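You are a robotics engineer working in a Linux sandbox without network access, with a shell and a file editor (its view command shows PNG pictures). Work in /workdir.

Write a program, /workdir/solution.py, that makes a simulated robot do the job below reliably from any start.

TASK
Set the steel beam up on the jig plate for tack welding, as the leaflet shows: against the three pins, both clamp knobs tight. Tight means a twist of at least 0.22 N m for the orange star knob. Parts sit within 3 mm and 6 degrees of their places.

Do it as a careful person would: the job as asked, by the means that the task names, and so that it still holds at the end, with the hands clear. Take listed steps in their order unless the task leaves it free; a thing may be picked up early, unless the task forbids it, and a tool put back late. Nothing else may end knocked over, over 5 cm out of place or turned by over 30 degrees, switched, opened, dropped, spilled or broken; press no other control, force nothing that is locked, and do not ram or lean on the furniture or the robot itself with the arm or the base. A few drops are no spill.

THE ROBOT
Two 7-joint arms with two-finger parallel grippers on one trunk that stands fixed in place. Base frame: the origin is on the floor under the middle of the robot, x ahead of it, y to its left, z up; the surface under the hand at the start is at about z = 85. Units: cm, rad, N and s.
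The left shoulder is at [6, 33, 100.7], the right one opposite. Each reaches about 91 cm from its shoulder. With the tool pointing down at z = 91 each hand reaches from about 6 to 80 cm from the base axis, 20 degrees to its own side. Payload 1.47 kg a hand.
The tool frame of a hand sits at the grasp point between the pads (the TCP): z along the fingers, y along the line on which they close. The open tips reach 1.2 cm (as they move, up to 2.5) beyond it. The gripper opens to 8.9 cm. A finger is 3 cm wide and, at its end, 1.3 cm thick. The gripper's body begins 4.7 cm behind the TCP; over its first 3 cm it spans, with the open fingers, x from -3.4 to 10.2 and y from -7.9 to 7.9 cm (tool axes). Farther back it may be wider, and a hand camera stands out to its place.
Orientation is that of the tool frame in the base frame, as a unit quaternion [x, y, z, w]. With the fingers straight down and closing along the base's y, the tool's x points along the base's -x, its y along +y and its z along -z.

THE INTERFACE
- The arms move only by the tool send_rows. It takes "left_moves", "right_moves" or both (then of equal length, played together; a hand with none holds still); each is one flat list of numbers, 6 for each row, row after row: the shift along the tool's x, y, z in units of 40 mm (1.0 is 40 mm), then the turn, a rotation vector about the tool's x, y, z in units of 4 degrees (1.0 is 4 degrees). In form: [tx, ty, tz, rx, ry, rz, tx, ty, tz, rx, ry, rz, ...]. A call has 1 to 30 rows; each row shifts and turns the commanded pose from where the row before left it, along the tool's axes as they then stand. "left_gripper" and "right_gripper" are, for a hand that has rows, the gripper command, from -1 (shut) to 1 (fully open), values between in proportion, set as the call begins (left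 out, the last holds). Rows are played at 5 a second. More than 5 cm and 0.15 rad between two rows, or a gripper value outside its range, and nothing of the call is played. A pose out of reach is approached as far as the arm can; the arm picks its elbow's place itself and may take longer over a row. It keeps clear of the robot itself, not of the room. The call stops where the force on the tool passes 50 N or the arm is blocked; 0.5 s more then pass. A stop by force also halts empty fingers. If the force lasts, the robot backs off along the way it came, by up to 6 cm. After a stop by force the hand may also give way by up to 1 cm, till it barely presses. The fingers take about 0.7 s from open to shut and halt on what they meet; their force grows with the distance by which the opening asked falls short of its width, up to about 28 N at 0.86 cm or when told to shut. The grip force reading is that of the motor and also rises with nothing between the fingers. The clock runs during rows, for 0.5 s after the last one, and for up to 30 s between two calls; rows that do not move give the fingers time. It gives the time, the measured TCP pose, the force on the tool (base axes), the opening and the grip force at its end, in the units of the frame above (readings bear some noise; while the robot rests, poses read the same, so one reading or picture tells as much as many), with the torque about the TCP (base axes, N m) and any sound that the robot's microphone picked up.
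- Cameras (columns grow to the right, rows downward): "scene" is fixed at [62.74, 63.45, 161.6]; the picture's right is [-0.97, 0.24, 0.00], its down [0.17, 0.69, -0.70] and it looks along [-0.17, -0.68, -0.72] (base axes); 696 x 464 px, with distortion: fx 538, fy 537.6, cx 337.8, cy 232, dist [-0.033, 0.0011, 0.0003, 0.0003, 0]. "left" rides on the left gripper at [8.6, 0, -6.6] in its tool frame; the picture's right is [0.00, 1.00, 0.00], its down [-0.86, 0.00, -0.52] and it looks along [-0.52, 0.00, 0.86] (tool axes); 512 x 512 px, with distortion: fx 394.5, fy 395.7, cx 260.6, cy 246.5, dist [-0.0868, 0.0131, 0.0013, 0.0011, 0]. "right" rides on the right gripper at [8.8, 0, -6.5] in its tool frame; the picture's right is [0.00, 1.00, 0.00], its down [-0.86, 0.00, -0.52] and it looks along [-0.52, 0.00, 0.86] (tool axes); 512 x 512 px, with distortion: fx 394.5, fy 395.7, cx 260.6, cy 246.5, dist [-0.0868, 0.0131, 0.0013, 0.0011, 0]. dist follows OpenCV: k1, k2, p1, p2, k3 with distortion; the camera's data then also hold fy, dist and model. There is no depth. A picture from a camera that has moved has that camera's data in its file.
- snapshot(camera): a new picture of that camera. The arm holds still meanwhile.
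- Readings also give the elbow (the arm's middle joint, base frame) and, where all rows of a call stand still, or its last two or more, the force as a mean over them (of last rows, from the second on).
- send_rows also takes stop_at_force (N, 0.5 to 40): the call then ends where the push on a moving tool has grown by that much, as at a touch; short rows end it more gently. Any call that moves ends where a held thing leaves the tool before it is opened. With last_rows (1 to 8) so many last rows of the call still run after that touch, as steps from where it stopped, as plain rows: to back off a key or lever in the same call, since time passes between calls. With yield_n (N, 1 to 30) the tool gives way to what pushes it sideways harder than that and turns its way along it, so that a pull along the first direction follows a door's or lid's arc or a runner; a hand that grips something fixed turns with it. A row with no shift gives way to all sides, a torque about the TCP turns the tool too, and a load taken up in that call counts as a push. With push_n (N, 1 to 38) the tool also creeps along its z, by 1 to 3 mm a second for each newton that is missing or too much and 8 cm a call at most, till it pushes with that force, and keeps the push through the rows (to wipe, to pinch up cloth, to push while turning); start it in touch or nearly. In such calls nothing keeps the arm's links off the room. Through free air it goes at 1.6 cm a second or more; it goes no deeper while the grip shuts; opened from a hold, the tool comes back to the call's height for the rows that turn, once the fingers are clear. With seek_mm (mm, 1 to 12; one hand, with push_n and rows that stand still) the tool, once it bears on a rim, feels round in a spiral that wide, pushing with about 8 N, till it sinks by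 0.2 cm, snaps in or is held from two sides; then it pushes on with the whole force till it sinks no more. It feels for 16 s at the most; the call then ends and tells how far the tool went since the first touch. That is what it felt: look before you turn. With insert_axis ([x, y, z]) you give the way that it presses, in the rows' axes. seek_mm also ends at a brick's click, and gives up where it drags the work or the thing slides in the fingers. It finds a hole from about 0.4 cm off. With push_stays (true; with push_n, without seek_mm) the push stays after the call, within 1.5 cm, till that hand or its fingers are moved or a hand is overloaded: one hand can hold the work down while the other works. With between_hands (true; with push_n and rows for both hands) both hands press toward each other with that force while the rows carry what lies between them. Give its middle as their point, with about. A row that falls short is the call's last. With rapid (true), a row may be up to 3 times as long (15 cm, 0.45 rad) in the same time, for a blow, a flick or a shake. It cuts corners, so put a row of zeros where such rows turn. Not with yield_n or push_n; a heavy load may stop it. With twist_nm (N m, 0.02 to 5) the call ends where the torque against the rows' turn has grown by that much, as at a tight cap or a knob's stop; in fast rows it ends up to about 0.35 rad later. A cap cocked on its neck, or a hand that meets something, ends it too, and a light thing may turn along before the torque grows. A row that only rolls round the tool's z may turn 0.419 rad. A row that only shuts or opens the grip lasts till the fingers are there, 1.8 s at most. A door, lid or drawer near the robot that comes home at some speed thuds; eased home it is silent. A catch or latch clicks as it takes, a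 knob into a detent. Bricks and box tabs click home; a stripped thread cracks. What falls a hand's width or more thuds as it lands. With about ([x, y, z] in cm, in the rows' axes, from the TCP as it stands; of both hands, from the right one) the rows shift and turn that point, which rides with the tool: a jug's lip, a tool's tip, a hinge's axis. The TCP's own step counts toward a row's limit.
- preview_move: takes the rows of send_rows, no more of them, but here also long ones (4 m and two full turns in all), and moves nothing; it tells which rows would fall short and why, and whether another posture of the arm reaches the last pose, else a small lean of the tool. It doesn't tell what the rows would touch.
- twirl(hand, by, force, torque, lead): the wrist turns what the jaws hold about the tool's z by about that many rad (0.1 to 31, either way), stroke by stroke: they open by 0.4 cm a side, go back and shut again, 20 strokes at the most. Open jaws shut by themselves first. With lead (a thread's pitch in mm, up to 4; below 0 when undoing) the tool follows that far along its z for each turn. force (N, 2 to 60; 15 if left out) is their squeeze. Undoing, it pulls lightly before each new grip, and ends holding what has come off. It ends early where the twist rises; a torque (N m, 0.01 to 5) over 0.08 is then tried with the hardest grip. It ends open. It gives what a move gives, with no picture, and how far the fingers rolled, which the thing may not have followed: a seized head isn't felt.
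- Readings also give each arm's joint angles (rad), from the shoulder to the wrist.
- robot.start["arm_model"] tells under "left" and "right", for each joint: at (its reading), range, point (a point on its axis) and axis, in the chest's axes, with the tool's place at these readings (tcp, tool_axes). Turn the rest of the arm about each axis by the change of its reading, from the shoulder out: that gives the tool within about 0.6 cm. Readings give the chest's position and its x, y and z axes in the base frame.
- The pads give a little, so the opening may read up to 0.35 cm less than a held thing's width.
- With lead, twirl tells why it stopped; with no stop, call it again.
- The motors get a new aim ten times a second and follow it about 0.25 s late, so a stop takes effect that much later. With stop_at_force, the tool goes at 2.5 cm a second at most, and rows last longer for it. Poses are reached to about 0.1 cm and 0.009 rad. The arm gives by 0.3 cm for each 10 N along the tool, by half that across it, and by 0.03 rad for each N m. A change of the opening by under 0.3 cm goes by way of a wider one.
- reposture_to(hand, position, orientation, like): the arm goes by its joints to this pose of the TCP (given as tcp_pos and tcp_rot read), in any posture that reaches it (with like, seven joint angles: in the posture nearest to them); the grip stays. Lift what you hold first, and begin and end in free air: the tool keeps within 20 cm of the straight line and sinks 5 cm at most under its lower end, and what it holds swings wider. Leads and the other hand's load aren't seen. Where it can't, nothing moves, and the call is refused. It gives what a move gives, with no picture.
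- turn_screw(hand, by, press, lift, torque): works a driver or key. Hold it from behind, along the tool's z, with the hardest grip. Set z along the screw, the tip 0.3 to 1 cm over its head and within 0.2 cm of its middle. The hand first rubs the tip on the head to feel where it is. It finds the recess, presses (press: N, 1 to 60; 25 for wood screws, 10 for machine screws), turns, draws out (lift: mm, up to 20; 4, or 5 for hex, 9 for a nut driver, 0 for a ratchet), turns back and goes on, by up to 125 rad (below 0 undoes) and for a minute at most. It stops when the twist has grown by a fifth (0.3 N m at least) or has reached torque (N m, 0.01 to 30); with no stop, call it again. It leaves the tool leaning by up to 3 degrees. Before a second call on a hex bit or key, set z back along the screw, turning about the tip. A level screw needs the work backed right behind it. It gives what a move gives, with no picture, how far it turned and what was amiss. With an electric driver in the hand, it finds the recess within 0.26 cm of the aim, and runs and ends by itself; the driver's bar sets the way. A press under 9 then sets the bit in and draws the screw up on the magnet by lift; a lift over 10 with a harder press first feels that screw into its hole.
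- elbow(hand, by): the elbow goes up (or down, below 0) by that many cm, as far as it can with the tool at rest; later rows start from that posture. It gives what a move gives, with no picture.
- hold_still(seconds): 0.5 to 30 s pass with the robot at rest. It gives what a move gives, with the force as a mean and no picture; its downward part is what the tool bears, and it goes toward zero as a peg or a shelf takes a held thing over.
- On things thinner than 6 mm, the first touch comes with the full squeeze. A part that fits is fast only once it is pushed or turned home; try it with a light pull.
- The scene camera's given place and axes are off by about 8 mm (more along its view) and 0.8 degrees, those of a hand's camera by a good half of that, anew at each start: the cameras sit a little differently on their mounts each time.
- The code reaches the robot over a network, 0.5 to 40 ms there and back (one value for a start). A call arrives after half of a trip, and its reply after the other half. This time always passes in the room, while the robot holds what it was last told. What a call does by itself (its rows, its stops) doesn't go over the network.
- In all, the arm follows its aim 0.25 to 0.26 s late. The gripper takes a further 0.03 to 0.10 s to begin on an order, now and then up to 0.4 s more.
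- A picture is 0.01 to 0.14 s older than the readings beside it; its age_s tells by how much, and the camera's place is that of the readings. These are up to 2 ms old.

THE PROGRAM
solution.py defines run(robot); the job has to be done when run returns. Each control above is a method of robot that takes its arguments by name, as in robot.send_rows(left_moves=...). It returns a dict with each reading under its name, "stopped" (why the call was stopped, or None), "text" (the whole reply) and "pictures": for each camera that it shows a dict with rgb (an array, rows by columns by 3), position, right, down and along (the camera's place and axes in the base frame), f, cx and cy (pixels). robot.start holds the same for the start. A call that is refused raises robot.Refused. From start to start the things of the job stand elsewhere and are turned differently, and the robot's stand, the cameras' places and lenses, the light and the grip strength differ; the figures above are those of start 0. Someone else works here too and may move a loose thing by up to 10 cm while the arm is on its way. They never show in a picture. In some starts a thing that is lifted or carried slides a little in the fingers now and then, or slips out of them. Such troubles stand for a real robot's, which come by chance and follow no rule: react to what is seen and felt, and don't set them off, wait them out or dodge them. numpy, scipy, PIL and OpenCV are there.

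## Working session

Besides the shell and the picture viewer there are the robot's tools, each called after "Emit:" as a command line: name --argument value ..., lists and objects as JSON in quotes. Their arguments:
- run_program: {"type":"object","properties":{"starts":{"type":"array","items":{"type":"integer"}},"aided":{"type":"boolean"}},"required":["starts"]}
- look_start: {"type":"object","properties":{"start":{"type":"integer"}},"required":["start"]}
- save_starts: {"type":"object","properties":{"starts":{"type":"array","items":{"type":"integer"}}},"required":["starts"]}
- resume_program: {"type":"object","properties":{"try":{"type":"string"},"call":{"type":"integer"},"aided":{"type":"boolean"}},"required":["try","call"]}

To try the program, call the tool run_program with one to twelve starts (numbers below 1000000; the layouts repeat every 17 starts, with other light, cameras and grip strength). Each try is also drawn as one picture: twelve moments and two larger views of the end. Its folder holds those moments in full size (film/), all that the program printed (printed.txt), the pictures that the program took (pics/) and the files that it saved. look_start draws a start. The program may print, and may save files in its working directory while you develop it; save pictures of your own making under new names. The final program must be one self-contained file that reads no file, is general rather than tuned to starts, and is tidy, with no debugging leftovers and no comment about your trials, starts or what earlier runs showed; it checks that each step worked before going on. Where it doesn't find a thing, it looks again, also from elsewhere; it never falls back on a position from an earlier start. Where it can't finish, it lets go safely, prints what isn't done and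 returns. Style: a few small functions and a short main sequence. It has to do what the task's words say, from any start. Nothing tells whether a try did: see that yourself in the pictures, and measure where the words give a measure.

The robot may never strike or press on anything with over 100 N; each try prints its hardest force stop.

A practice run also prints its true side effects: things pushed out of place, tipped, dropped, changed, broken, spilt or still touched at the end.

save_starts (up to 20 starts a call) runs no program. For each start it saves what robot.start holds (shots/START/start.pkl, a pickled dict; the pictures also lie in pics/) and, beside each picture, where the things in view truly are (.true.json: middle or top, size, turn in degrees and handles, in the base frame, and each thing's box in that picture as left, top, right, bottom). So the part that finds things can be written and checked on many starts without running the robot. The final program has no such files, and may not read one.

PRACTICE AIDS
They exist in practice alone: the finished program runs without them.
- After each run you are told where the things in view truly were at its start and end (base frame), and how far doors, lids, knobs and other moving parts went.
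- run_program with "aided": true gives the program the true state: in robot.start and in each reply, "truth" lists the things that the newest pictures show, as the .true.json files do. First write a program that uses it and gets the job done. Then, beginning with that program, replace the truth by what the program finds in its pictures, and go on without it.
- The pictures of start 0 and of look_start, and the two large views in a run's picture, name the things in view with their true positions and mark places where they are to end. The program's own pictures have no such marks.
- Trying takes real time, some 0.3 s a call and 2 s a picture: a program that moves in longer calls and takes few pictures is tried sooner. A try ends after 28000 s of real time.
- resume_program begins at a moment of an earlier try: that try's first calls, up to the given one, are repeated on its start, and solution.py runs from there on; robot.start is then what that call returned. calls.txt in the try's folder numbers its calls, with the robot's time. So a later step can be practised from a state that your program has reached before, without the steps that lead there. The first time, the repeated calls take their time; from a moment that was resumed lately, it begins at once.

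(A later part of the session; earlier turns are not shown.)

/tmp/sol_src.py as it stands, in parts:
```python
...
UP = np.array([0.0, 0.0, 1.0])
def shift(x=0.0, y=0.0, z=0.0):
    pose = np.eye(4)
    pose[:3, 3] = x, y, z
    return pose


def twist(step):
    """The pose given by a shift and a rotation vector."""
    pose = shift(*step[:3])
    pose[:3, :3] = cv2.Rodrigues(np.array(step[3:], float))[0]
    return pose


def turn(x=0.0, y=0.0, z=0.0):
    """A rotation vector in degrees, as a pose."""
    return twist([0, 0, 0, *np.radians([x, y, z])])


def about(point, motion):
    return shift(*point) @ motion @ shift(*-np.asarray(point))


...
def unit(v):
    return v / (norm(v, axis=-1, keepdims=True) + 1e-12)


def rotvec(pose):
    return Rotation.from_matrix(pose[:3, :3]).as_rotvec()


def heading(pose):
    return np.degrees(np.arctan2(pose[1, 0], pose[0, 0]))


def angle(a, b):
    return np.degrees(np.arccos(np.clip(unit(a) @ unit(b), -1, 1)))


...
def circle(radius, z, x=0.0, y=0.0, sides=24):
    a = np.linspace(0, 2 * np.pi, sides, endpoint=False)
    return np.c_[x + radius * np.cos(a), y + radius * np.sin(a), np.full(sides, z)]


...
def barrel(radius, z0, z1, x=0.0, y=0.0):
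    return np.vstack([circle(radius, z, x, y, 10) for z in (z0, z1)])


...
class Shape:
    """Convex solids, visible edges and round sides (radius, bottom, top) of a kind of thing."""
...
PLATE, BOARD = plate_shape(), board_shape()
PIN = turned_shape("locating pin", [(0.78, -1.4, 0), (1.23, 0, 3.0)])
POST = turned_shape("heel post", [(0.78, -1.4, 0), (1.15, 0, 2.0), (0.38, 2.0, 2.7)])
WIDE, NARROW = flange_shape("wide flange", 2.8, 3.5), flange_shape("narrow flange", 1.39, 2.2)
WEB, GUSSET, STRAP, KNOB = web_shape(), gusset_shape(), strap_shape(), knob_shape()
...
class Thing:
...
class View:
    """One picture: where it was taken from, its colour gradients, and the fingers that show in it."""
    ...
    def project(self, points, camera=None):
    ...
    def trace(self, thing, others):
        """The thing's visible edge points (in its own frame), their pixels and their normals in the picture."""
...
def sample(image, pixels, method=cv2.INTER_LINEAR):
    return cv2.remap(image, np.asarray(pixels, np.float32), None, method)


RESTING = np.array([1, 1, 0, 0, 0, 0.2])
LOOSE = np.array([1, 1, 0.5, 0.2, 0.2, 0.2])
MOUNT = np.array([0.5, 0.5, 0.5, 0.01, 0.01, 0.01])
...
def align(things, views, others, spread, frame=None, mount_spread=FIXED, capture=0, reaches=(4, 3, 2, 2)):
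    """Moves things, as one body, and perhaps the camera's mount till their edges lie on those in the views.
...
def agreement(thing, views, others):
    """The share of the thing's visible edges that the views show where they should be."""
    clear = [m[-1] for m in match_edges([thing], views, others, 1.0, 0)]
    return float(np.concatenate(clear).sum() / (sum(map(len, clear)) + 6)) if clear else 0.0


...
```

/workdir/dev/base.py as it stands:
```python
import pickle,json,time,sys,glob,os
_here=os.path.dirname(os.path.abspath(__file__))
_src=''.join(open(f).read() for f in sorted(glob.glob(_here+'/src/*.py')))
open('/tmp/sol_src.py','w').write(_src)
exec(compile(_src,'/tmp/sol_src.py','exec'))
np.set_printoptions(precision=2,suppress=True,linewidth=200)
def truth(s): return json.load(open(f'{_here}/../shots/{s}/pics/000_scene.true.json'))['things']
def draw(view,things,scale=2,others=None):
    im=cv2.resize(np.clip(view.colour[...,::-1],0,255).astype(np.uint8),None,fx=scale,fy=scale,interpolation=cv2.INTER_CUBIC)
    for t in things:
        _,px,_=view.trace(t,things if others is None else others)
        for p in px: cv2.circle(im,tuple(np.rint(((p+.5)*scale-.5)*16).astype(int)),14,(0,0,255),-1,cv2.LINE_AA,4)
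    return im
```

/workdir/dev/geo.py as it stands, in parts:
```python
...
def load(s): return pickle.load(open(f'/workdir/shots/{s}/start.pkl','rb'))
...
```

```bash
cd /workdir/dev; cat > src/d_arm.py <<'E'
# ---------------------------------------------------------------- the arms

DOWN = turn(x=180)
HAND, CRANK, STRETCH = 24.68, 7.6, 64.87
CAMERA_SLANT = np.radians(31)
CAMERA_AT = np.array([8.7, 0, -6.55])


def raised(pose, height):
    return shift(z=height) @ pose


def moved(pose, offset):
    return shift(*offset) @ pose


def eased(count):
    """Shares of a way, for about that many rows at full speed, that start and end gently."""
    pace = np.r_[0.45, np.ones(max(int(np.ceil(count - 0.9)), 0)), 0.45]
    return np.cumsum(pace) / pace.sum()


class Arm:
    """One arm with its gripper, its camera and what it holds."""

    def __init__(self, robot, side):
        self.robot, self.side = robot, side
        self.shoulder = np.add(robot.start["chest position"], robot.start["arm_model"][side]["point"][0])
        self.mount = np.eye(4)
        self.load, self.hold = None, None
        self.read(robot.start)

    def read(self, reply):
        self.pose = shift(*reply[self.side + "_tcp_pos"])
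        self.pose[:3, :3] = Rotation.from_quat(reply[self.side + "_tcp_rot"]).as_matrix()
        self.force = np.array(reply[self.side + "_force"])
        self.opening = reply[self.side + "_gripper_width"]
        self.elbow = np.array(reply[self.side + "_elbow"])
        if self.load:
            self.load.pose = self.pose @ self.hold
        return reply

    def spare_reach(self, tool):
        """How much farther the arm could stretch at this pose (or at each of many)."""
        axis = tool[..., :3, 2]
        wrist = tool[..., :3, 3] - HAND * axis - self.shoulder
        return STRETCH - np.hypot((wrist * axis).sum(-1), norm(np.cross(wrist, axis), axis=-1) - CRANK)

    def bearing(self, position):
        return np.degrees(np.arctan2(*(self.shoulder - position)[1::-1]))

    def split(self, tool):
        """A pose as position, lean and roll. The wrist cannot pass roll 0, with the camera toward the shoulder."""
        lean = unit(np.cross(-UP, tool[:3, 2])) * angle(-UP, tool[:3, 2])
        roll = (heading(turn(*-lean) @ tool) - self.bearing(tool[:3, 3])) % 360
        return np.r_[tool[:3, 3], lean[:2], roll]

    def join(self, q):
        return shift(*q[:3]) @ turn(*q[3:5]) @ turn(z=q[5] + self.bearing(q[:3])) @ DOWN

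    def reaches(self, tool, spare=0.4):
        return self.spare_reach(tool) > spare and 20 < self.split(tool)[5] < 340

    def within_reach(self, tool, pivot=None):
        """The pose, leaning outward as far as the arm needs."""
        pivot = tool[:3, 3] if pivot is None else pivot
        lean = about(pivot, turn(*0.5 * unit(np.cross(pivot - self.shoulder, UP))))
        for _ in range(90):
            if self.spare_reach(tool) > 0.4:
                break
            tool = lean @ tool
        return tool

    def viewpoint(self, target, distance, roll):
        """The pose from which the camera looks at a point."""
        tool = self.join(np.r_[target, 0, 0, roll])
        aimed_at = CAMERA_AT + distance * np.array([-np.sin(CAMERA_SLANT), 0, np.cos(CAMERA_SLANT)])
        return self.within_reach(tool @ shift(*-aimed_at), target)

    def way(self, start, goal, step):
        """Poses from one to another, a row apart."""
        a, b = self.split(start), self.split(goal)
        swing = norm(b[3:5] - a[3:5]), b[5] + self.bearing(b[:3]) - a[5] - self.bearing(a[:3])
        swing = norm([swing[0], (swing[1] - (b[5] - a[5]) + 180) % 360 - 180 + b[5] - a[5]])
        return [self.join(a + (b - a) * s) for s in eased(max(norm(b[:3] - a[:3]) / step, swing / 7.5))]

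    def play(self, poses, opening=None, **options):
        """Moves through the poses; tells why it stopped, if it did."""
        rows, last = [], self.pose
        for pose in poses:
            step = inv(last) @ pose
            count = int(max(norm(step[:3, 3]) / 4.9, norm(rotvec(step)) / 0.148)) + 1
            part = twist([0, 0, 0, *rotvec(step) / count])[:3, :3]
            rows += [np.r_[step[:3, 3] @ np.linalg.matrix_power(part, i) / 4, rotvec(step) / np.radians(4)] / count
                     for i in range(count)]
            last = pose
        if opening is not None:
            options[self.side + "_gripper"] = float(np.clip(opening / 4.45 - 1, -1, 1))
        for first in range(0, len(rows), 30):
            options[self.side + "_moves"] = np.ravel(rows[first:first + 30]).tolist()
            reply = self.read(self.robot.send_rows(**options))
            if reply["stopped"]:
                return reply["stopped"]
        return None

    def slide(self, offset, step=2.0, **options):
        """Moves in a straight line, by so much per row."""
        count = max(1, int(np.ceil(norm(offset) / step)))
        return self.play([moved(self.pose, offset * (i + 1) / count) for i in range(count)], **options)

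    def steer(self, goal, within=0.04, tries=3):
        """Works the arm's friction off till it stands at a pose close by."""
        for _ in range(tries):
            error = goal[:3, 3] - self.pose[:3, 3]
            if norm(error * [1, 1, 0.4]) < within and norm(rotvec(inv(self.pose) @ goal)) < within / 8:
                break
            self.play([goal])

    def set_opening(self, opening):
        self.play([self.pose], opening)

    def look(self):
        reply = self.read(self.robot.snapshot(camera=self.side))
        return View(reply["pictures"][self.side], self.mount, self.pose, self.opening)
E
cat > t5.py <<'E'
from base import *
x=np.load('cal15.npy'); mount=np.eye(4)
V=[]
for i in range(20):
    d=pickle.load(open(f'../runs/004_start15/v{i}.pkl','rb')); T=shift(*d['tcp'][0]); T[:3,:3]=d['tcp'][1]
    V.append(View(d,mount,T,8.9))
plate=Thing(PLATE,shift(70.74,21.2,87)@turn(z=-135)); mount[:]=twist(x[4:10])
vs=V[:7]
for k in range(4):
    align([plate],vs,[],RESTING,mount_spread=MOUNT)
print(plate.pose[:3,3],heading(plate.pose),mount[:3,3],rotvec(mount)*100,agreement(plate,vs,[]))
board=Thing(BOARD,shift(47.7,-1.8,87)@turn(z=-135))
align([board],V[7:],[],RESTING); print(board.pose[:3,3],heading(board.pose),agreement(board,V[7:],[]))
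P=[(PIN,-13.05,-11.53,0),(PIN,-7.42,-11.53,0),(PIN,-1.77,-11.53,0),(POST,-13,-6,0),(POST,-7.4,-6,0),(WIDE,-6.05,10.45,.9),(WEB,-6.05,3.68,-1),(NARROW,-6.05,-1.2,.9),(GUSSET,7.42,9.97,-1.6),(GUSSET,12.52,9.97,-1.6),(STRAP,7.42,-.5,1.4),(STRAP,12.52,-.5,1.4),(KNOB,5.4,-11.2,0),(KNOB,12.2,-11.2,0)]
parts=[Thing(s,board.pose@shift(*p)) for s,*p in P]
for t in parts:
    align([t],V[7:],parts+[board],LOOSE*[1,1,1,.01,.01,1]); L=inv(board.pose)@t.pose
    print(t.shape.name,L[:3,3],np.degrees(rotvec(L)),[round(agreement(t,[v],parts+[board]),2) for v in V[7:]])
cv2.imwrite('../pics/a.png',np.hstack([draw(V[i],parts+[board,plate]) for i in (7,9)]))
cv2.imwrite('../pics/b.png',np.hstack([draw(V[i],parts+[board,plate]) for i in (12,13)]))
E
python t5.py
```

```text
[70.75 21.17 87.  ] -134.98137614958466 [ 0.06 -0.23  0.66] [-0.21  0.56 -0.14] 0.9498187532934915
[47.75 -1.81 87.  ] -135.02624588427972 0.7686854595803503
locating pin [-13.   -11.49  -0.02] [0.   0.01 0.  ] [0.82, 0.0, 0.0, 0.0, 0.0, 0.0, 0.0, 0.0, 0.0, 0.0, 0.0, 0.0, 0.86]
locating pin [ -7.38 -11.5    0.03] [ 0.   -0.    0.01] [0.82, 0.0, 0.0, 0.0, 0.0, 0.0, 0.0, 0.0, 0.0, 0.0, 0.0, 0.0, 0.88]
locating pin [ -1.81 -11.51   0.1 ] [ 0.   -0.01  0.01] [0.85, 0.0, 0.0, 0.0, 0.0, 0.0, 0.64, 0.74, 0.0, 0.0, 0.0, 0.0, 0.9]
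heel post [-13.02  -6.02   0.12] [-0.   -0.01  0.03] [0.65, 0.71, 0.5, 0.0, 0.63, 0.0, 0.0, 0.0, 0.0, 0.0, 0.0, 0.0, 0.82]
heel post [-7.43 -6.01  0.11] [-0.   -0.01  0.02] [0.74, 0.7, 0.69, 0.0, 0.73, 0.0, 0.0, 0.0, 0.0, 0.0, 0.0, 0.0, 0.87]
wide flange [-6.02 10.49  1.  ] [ 0.02 -0.02  0.12] [0.89, 0.89, 0.9, 0.86, 0.89, 0.8, 0.62, 0.67, 0.0, 0.0, 0.0, 0.0, 0.74]
web [-6.02  3.68 -0.93] [0.01 0.01 0.09] [0.74, 0.85, 0.78, 0.8, 0.76, 0.65, 0.35, 0.56, 0.0, 0.0, 0.0, 0.0, 0.72]
narrow flange [-6.01 -1.23  1.02] [-0.06  0.    0.25] [0.86, 0.89, 0.89, 0.73, 0.7, 0.74, 0.51, 0.71, 0.83, 0.83, 0.83, 0.81, 0.77]
gusset [ 7.48  9.97 -1.54] [-0.   -0.   -0.02] [0.0, 0.0, 0.51, 0.28, 0.4, 0.73, 0.64, 0.61, 0.0, 0.0, 0.0, 0.0, 0.64]
gusset [12.51 10.05 -1.59] [-0.   -0.01  1.23] [0.0, 0.0, 0.0, 0.0, 0.0, 0.79, 0.69, 0.71, 0.73, 0.78, 0.73, 0.78, 0.62]
clamp strap [ 7.47 -0.46  1.47] [ 0.04 -0.03 -0.14] [0.0, 0.56, 0.49, 0.39, 0.59, 0.52, 0.65, 0.78, 0.87, 0.85, 0.83, 0.85, 0.83]
clamp strap [12.51 -0.45  1.48] [-0.03  0.04  0.27] [0.0, 0.0, 0.0, 0.0, 0.0, 0.62, 0.72, 0.89, 0.84, 0.85, 0.85, 0.85, 0.71]
star knob [  5.38 -11.22   0.33] [ 0.01 -0.05 -0.18] [0.0, 0.0, 0.0, 0.0, 0.0, 0.0, 0.25, 0.24, 0.64, 0.65, 0.65, 0.66, 0.77]
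star knob [ 12.24 -11.21   0.22] [-0.   -0.04  0.11] [0.0, 0.0, 0.0, 0.0, 0.0, 0.0, 0.42, 0.5, 0.42, 0.42, 0.41, 0.41, 0.73]
```

View /workdir/pics/a.png

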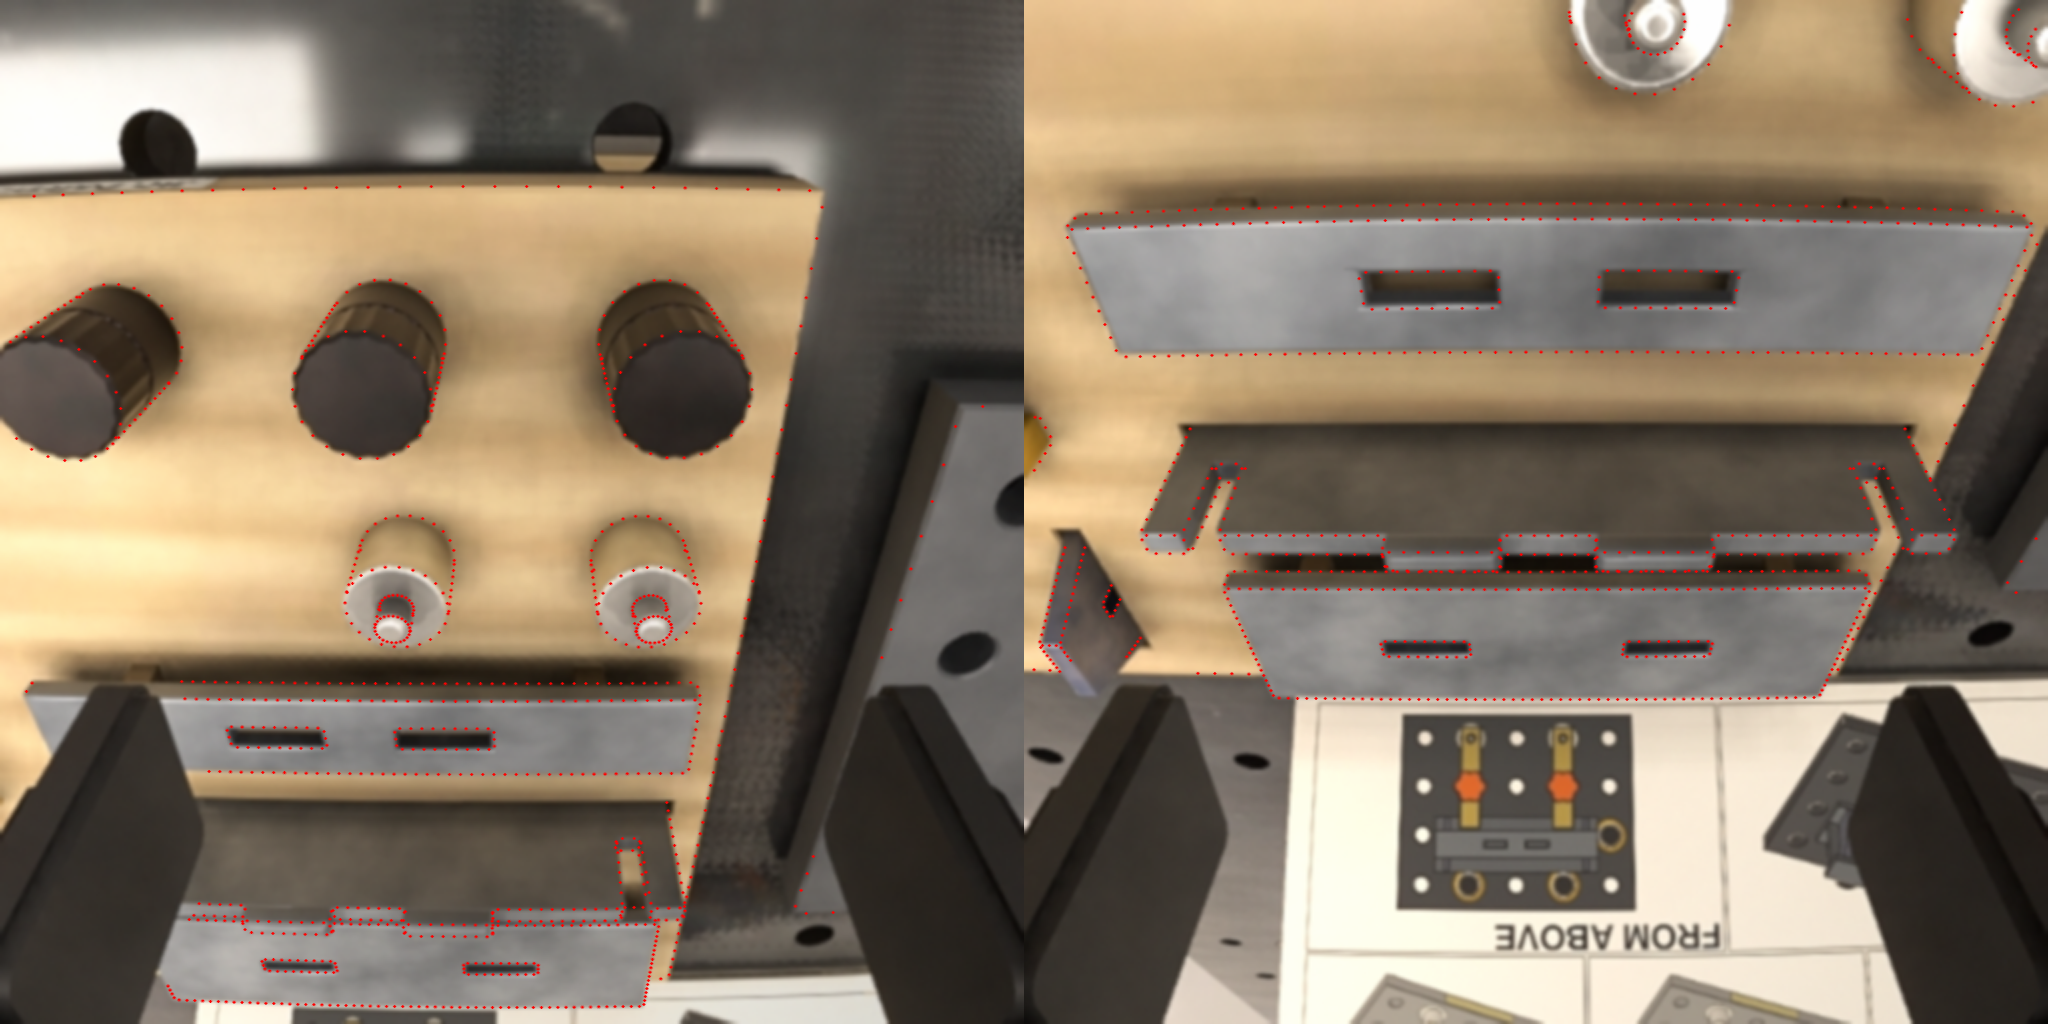

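View /workdir/pics/b.png

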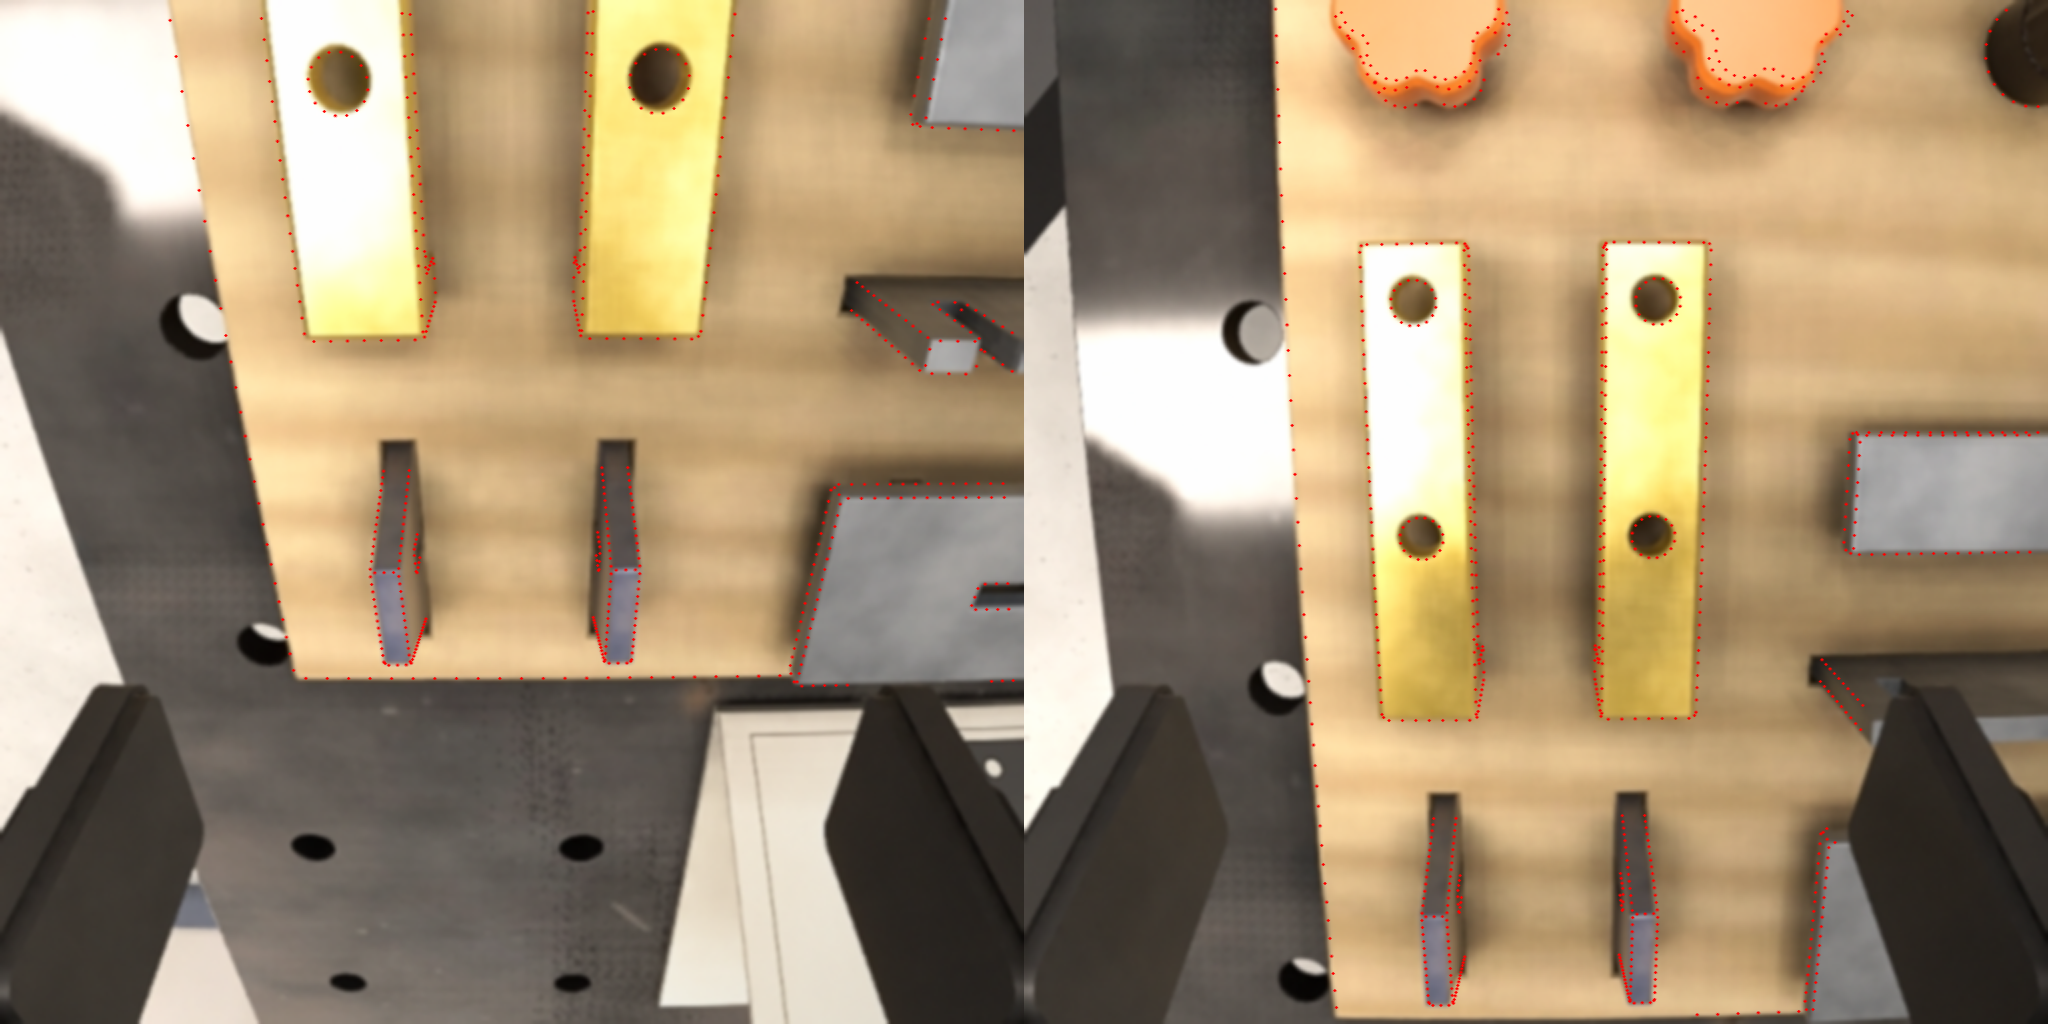

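```bash
cd /workdir/dev; cat >> t5.py <<'E'
k=parts[-2]; k.pose[2,3]=87; align([k],[V[19],V[14],V[15]],parts+[board],RESTING)
ims=[]
for i in (14,15,19):
    c=V[i].project(k.centre); sc=4 if i<19 else 9; h=260//sc
    im=np.pad(draw(V[i],[k],sc,parts+[board]),((300,300),(300,300),(0,0))); raw=np.pad(draw(V[i],[],sc),((300,300),(300,300),(0,0)))
    u,v=(c*sc).astype(int)+300
    ims.append(np.vstack([im[v-260:v+260,u-260:u+260],raw[v-260:v+260,u-260:u+260]]))
cv2.imwrite('../pics/a.png',np.hstack(ims))
E
python t5.py >/dev/null
```

```text
(no output)
```

View /workdir/pics/a.png

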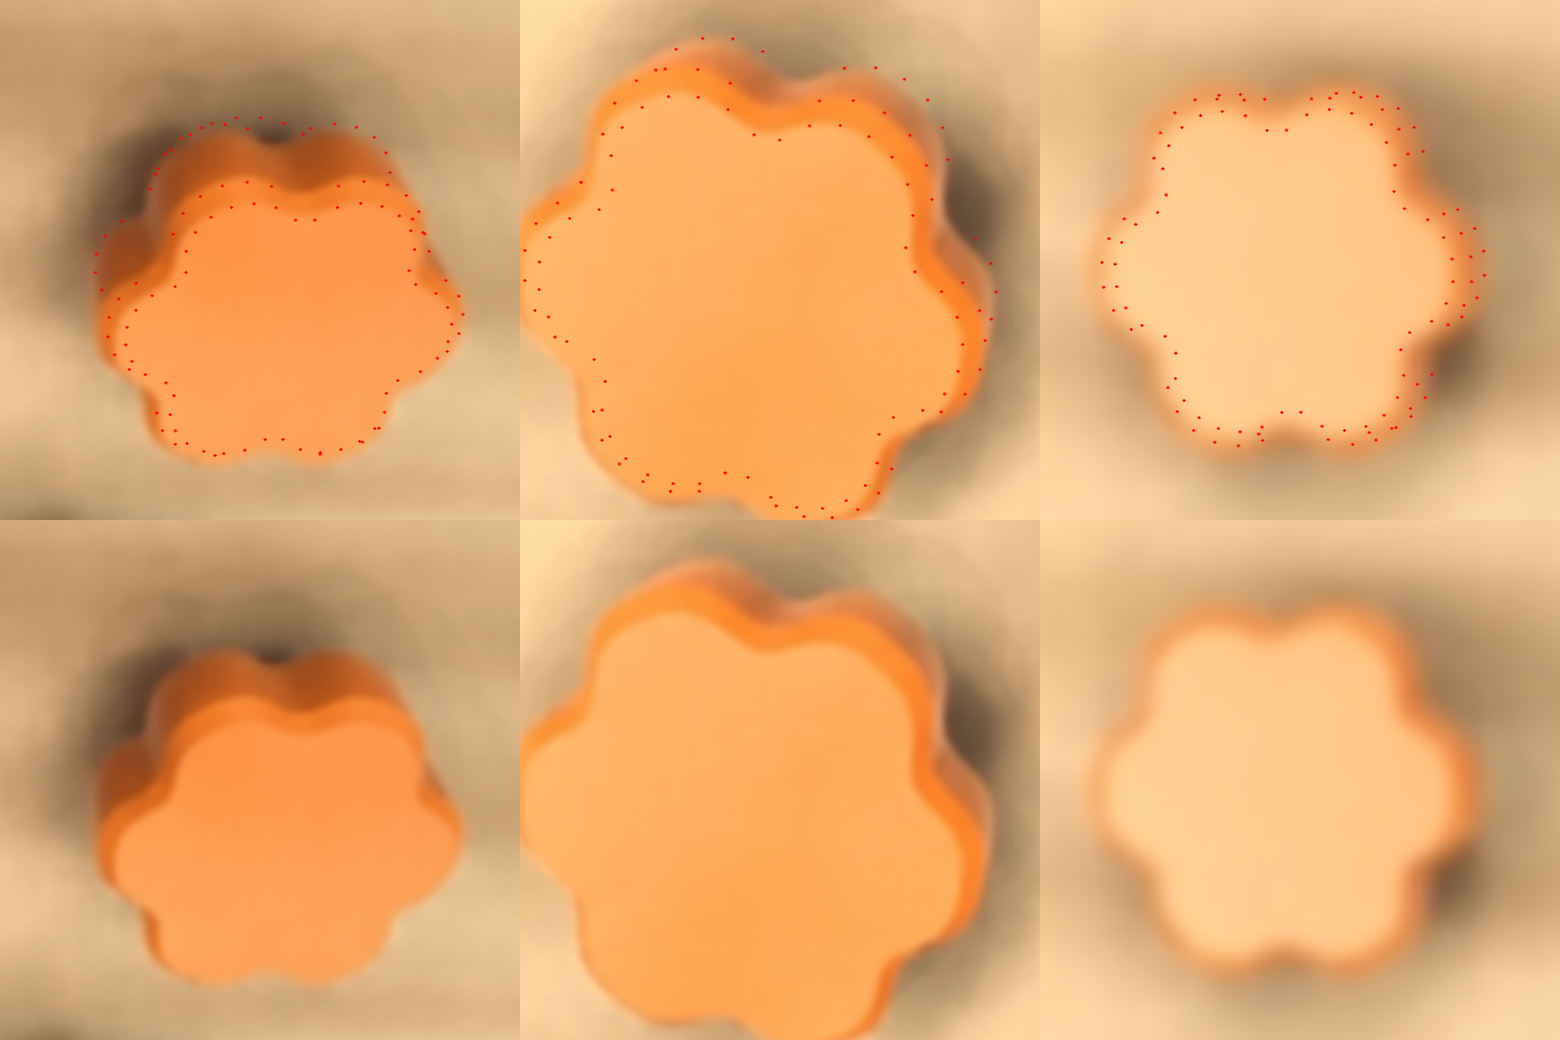

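```bash
cd /workdir/dev; sed -i '/^k=parts\[-2\]/,$d' t5.py; cat > t6.py <<'E'
exec(open('t5.py').read().split('for t in parts:')[0])
from scipy.optimize import minimize
def mk(p):
    c,r,rt,z1,z2=p
    a = np.radians(np.arange(0, 360, 7.5)); off = (a + np.pi / 6) % (np.pi / 3) - np.pi / 6
    def star(r,z):
        radius = c * np.cos(off) + np.sqrt(np.maximum(r ** 2 - (c * np.sin(off)) ** 2,0))
        return np.c_[radius * np.cos(a), radius * np.sin(a), 0 * a+z]
    solids = [barrel(1.0, 0, z2), np.vstack([circle(c+r-.05, z, sides=6) for z in (z2, 2.5)])]
    return Shape("star knob", solids, [star(rt,2.6),star(r,z1),star(r,z2)], [], folds=6)
vs=[V[i] for i in (13,14,15,19)]
def cost(q):
    sh=mk(q[:5]); tot=0;n=0
    for k,o in zip(parts[-2:],(q[5:7],q[7:9])):
        t=Thing(sh,moved(k.pose,[*o,0]))
        for v in vs:
            pts,px,nr=v.trace(t,[])
            if len(px)<8: continue
            gx,gy=(sample(g,px[:,None],cv2.INTER_CUBIC)[:,0] for g in v.slopes)
            tot+=np.sqrt(norm(gx*nr[:,:1]+gy*nr[:,1:],axis=1)).sum(); n+=len(px)
    return -tot/n
for q0 in ([1.08,.68,.56,2.42,1.5,0,0,0,0],[1.0,.76,.62,2.4,1.6,0,0,0,0]):
    q0=np.array(q0)
    r=minimize(cost,q0,method='Nelder-Mead',options=dict(initial_simplex=np.vstack([q0,q0+.05*np.eye(9)]),maxfev=900)); print(r.x.round(3),r.fun)
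E
python t6.py
```

```text
[70.75 21.17 87.  ] -134.98137614958466 [ 0.06 -0.23  0.66] [-0.21  0.56 -0.14] 0.9498187532934915
[47.75 -1.81 87.  ] -135.02624588427972 0.7686854595803503
[ 1.04  0.72  0.73  2.54  1.59 -0.06 -0.06 -0.08 -0.07] -4.251018040912377
[ 1.02  0.74  0.74  2.54  1.61 -0.06 -0.06 -0.07 -0.06] -4.25294621136274
```

```bash
cd /workdir/dev; sed -i '/^for q0 in/,$d' t6.py; cat >> t6.py <<'E'
import itertools
best=[]
for r,rt,z1,z2 in itertools.product((.72,.76,.8,.84,.88),(.62,.66,.7,.74),(2.3,2.4),(1.4,1.5,1.6,1.7,1.8)):
    if r-rt<.07: continue
    best.append((cost(np.array([1.03,r,rt,z1,z2,-.06,-.06,-.07,-.06])),r,rt,z1,z2))
best.sort(); print(np.array(best[:6]))
sh=mk([1.03,*best[0][1:]]); k=Thing(sh,moved(parts[-2].pose,[-.06,-.06,0]))
ims=[]
for i in (14,15,19):
    c=V[i].project(k.centre); sc=4 if i<19 else 9
    im=np.pad(draw(V[i],[k],sc,[]),((300,300),(300,300),(0,0)))
    u,v=(c*sc).astype(int)+300
    ims.append(im[v-260:v+260,u-260:u+260]); print(agreement(k,[V[i]],[]))
cv2.imwrite('../pics/a.png',np.hstack(ims))
E
python t6.py
```

```text
[70.75 21.17 87.  ] -134.98137614958466 [ 0.06 -0.23  0.66] [-0.21  0.56 -0.14] 0.9498187532934915
[47.75 -1.81 87.  ] -135.02624588427972 0.7686854595803503
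[[-3.79  0.72  0.62  2.4   1.6 ]
 [-3.78  0.76  0.62  2.4   1.7 ]
 [-3.77  0.72  0.62  2.4   1.5 ]
 [-3.76  0.8   0.7   2.4   1.8 ]
 [-3.75  0.76  0.62  2.4   1.8 ]
 [-3.74  0.76  0.62  2.4   1.6 ]]
0.5058206448280385
0.6248719159772306
0.7938008474396272
```

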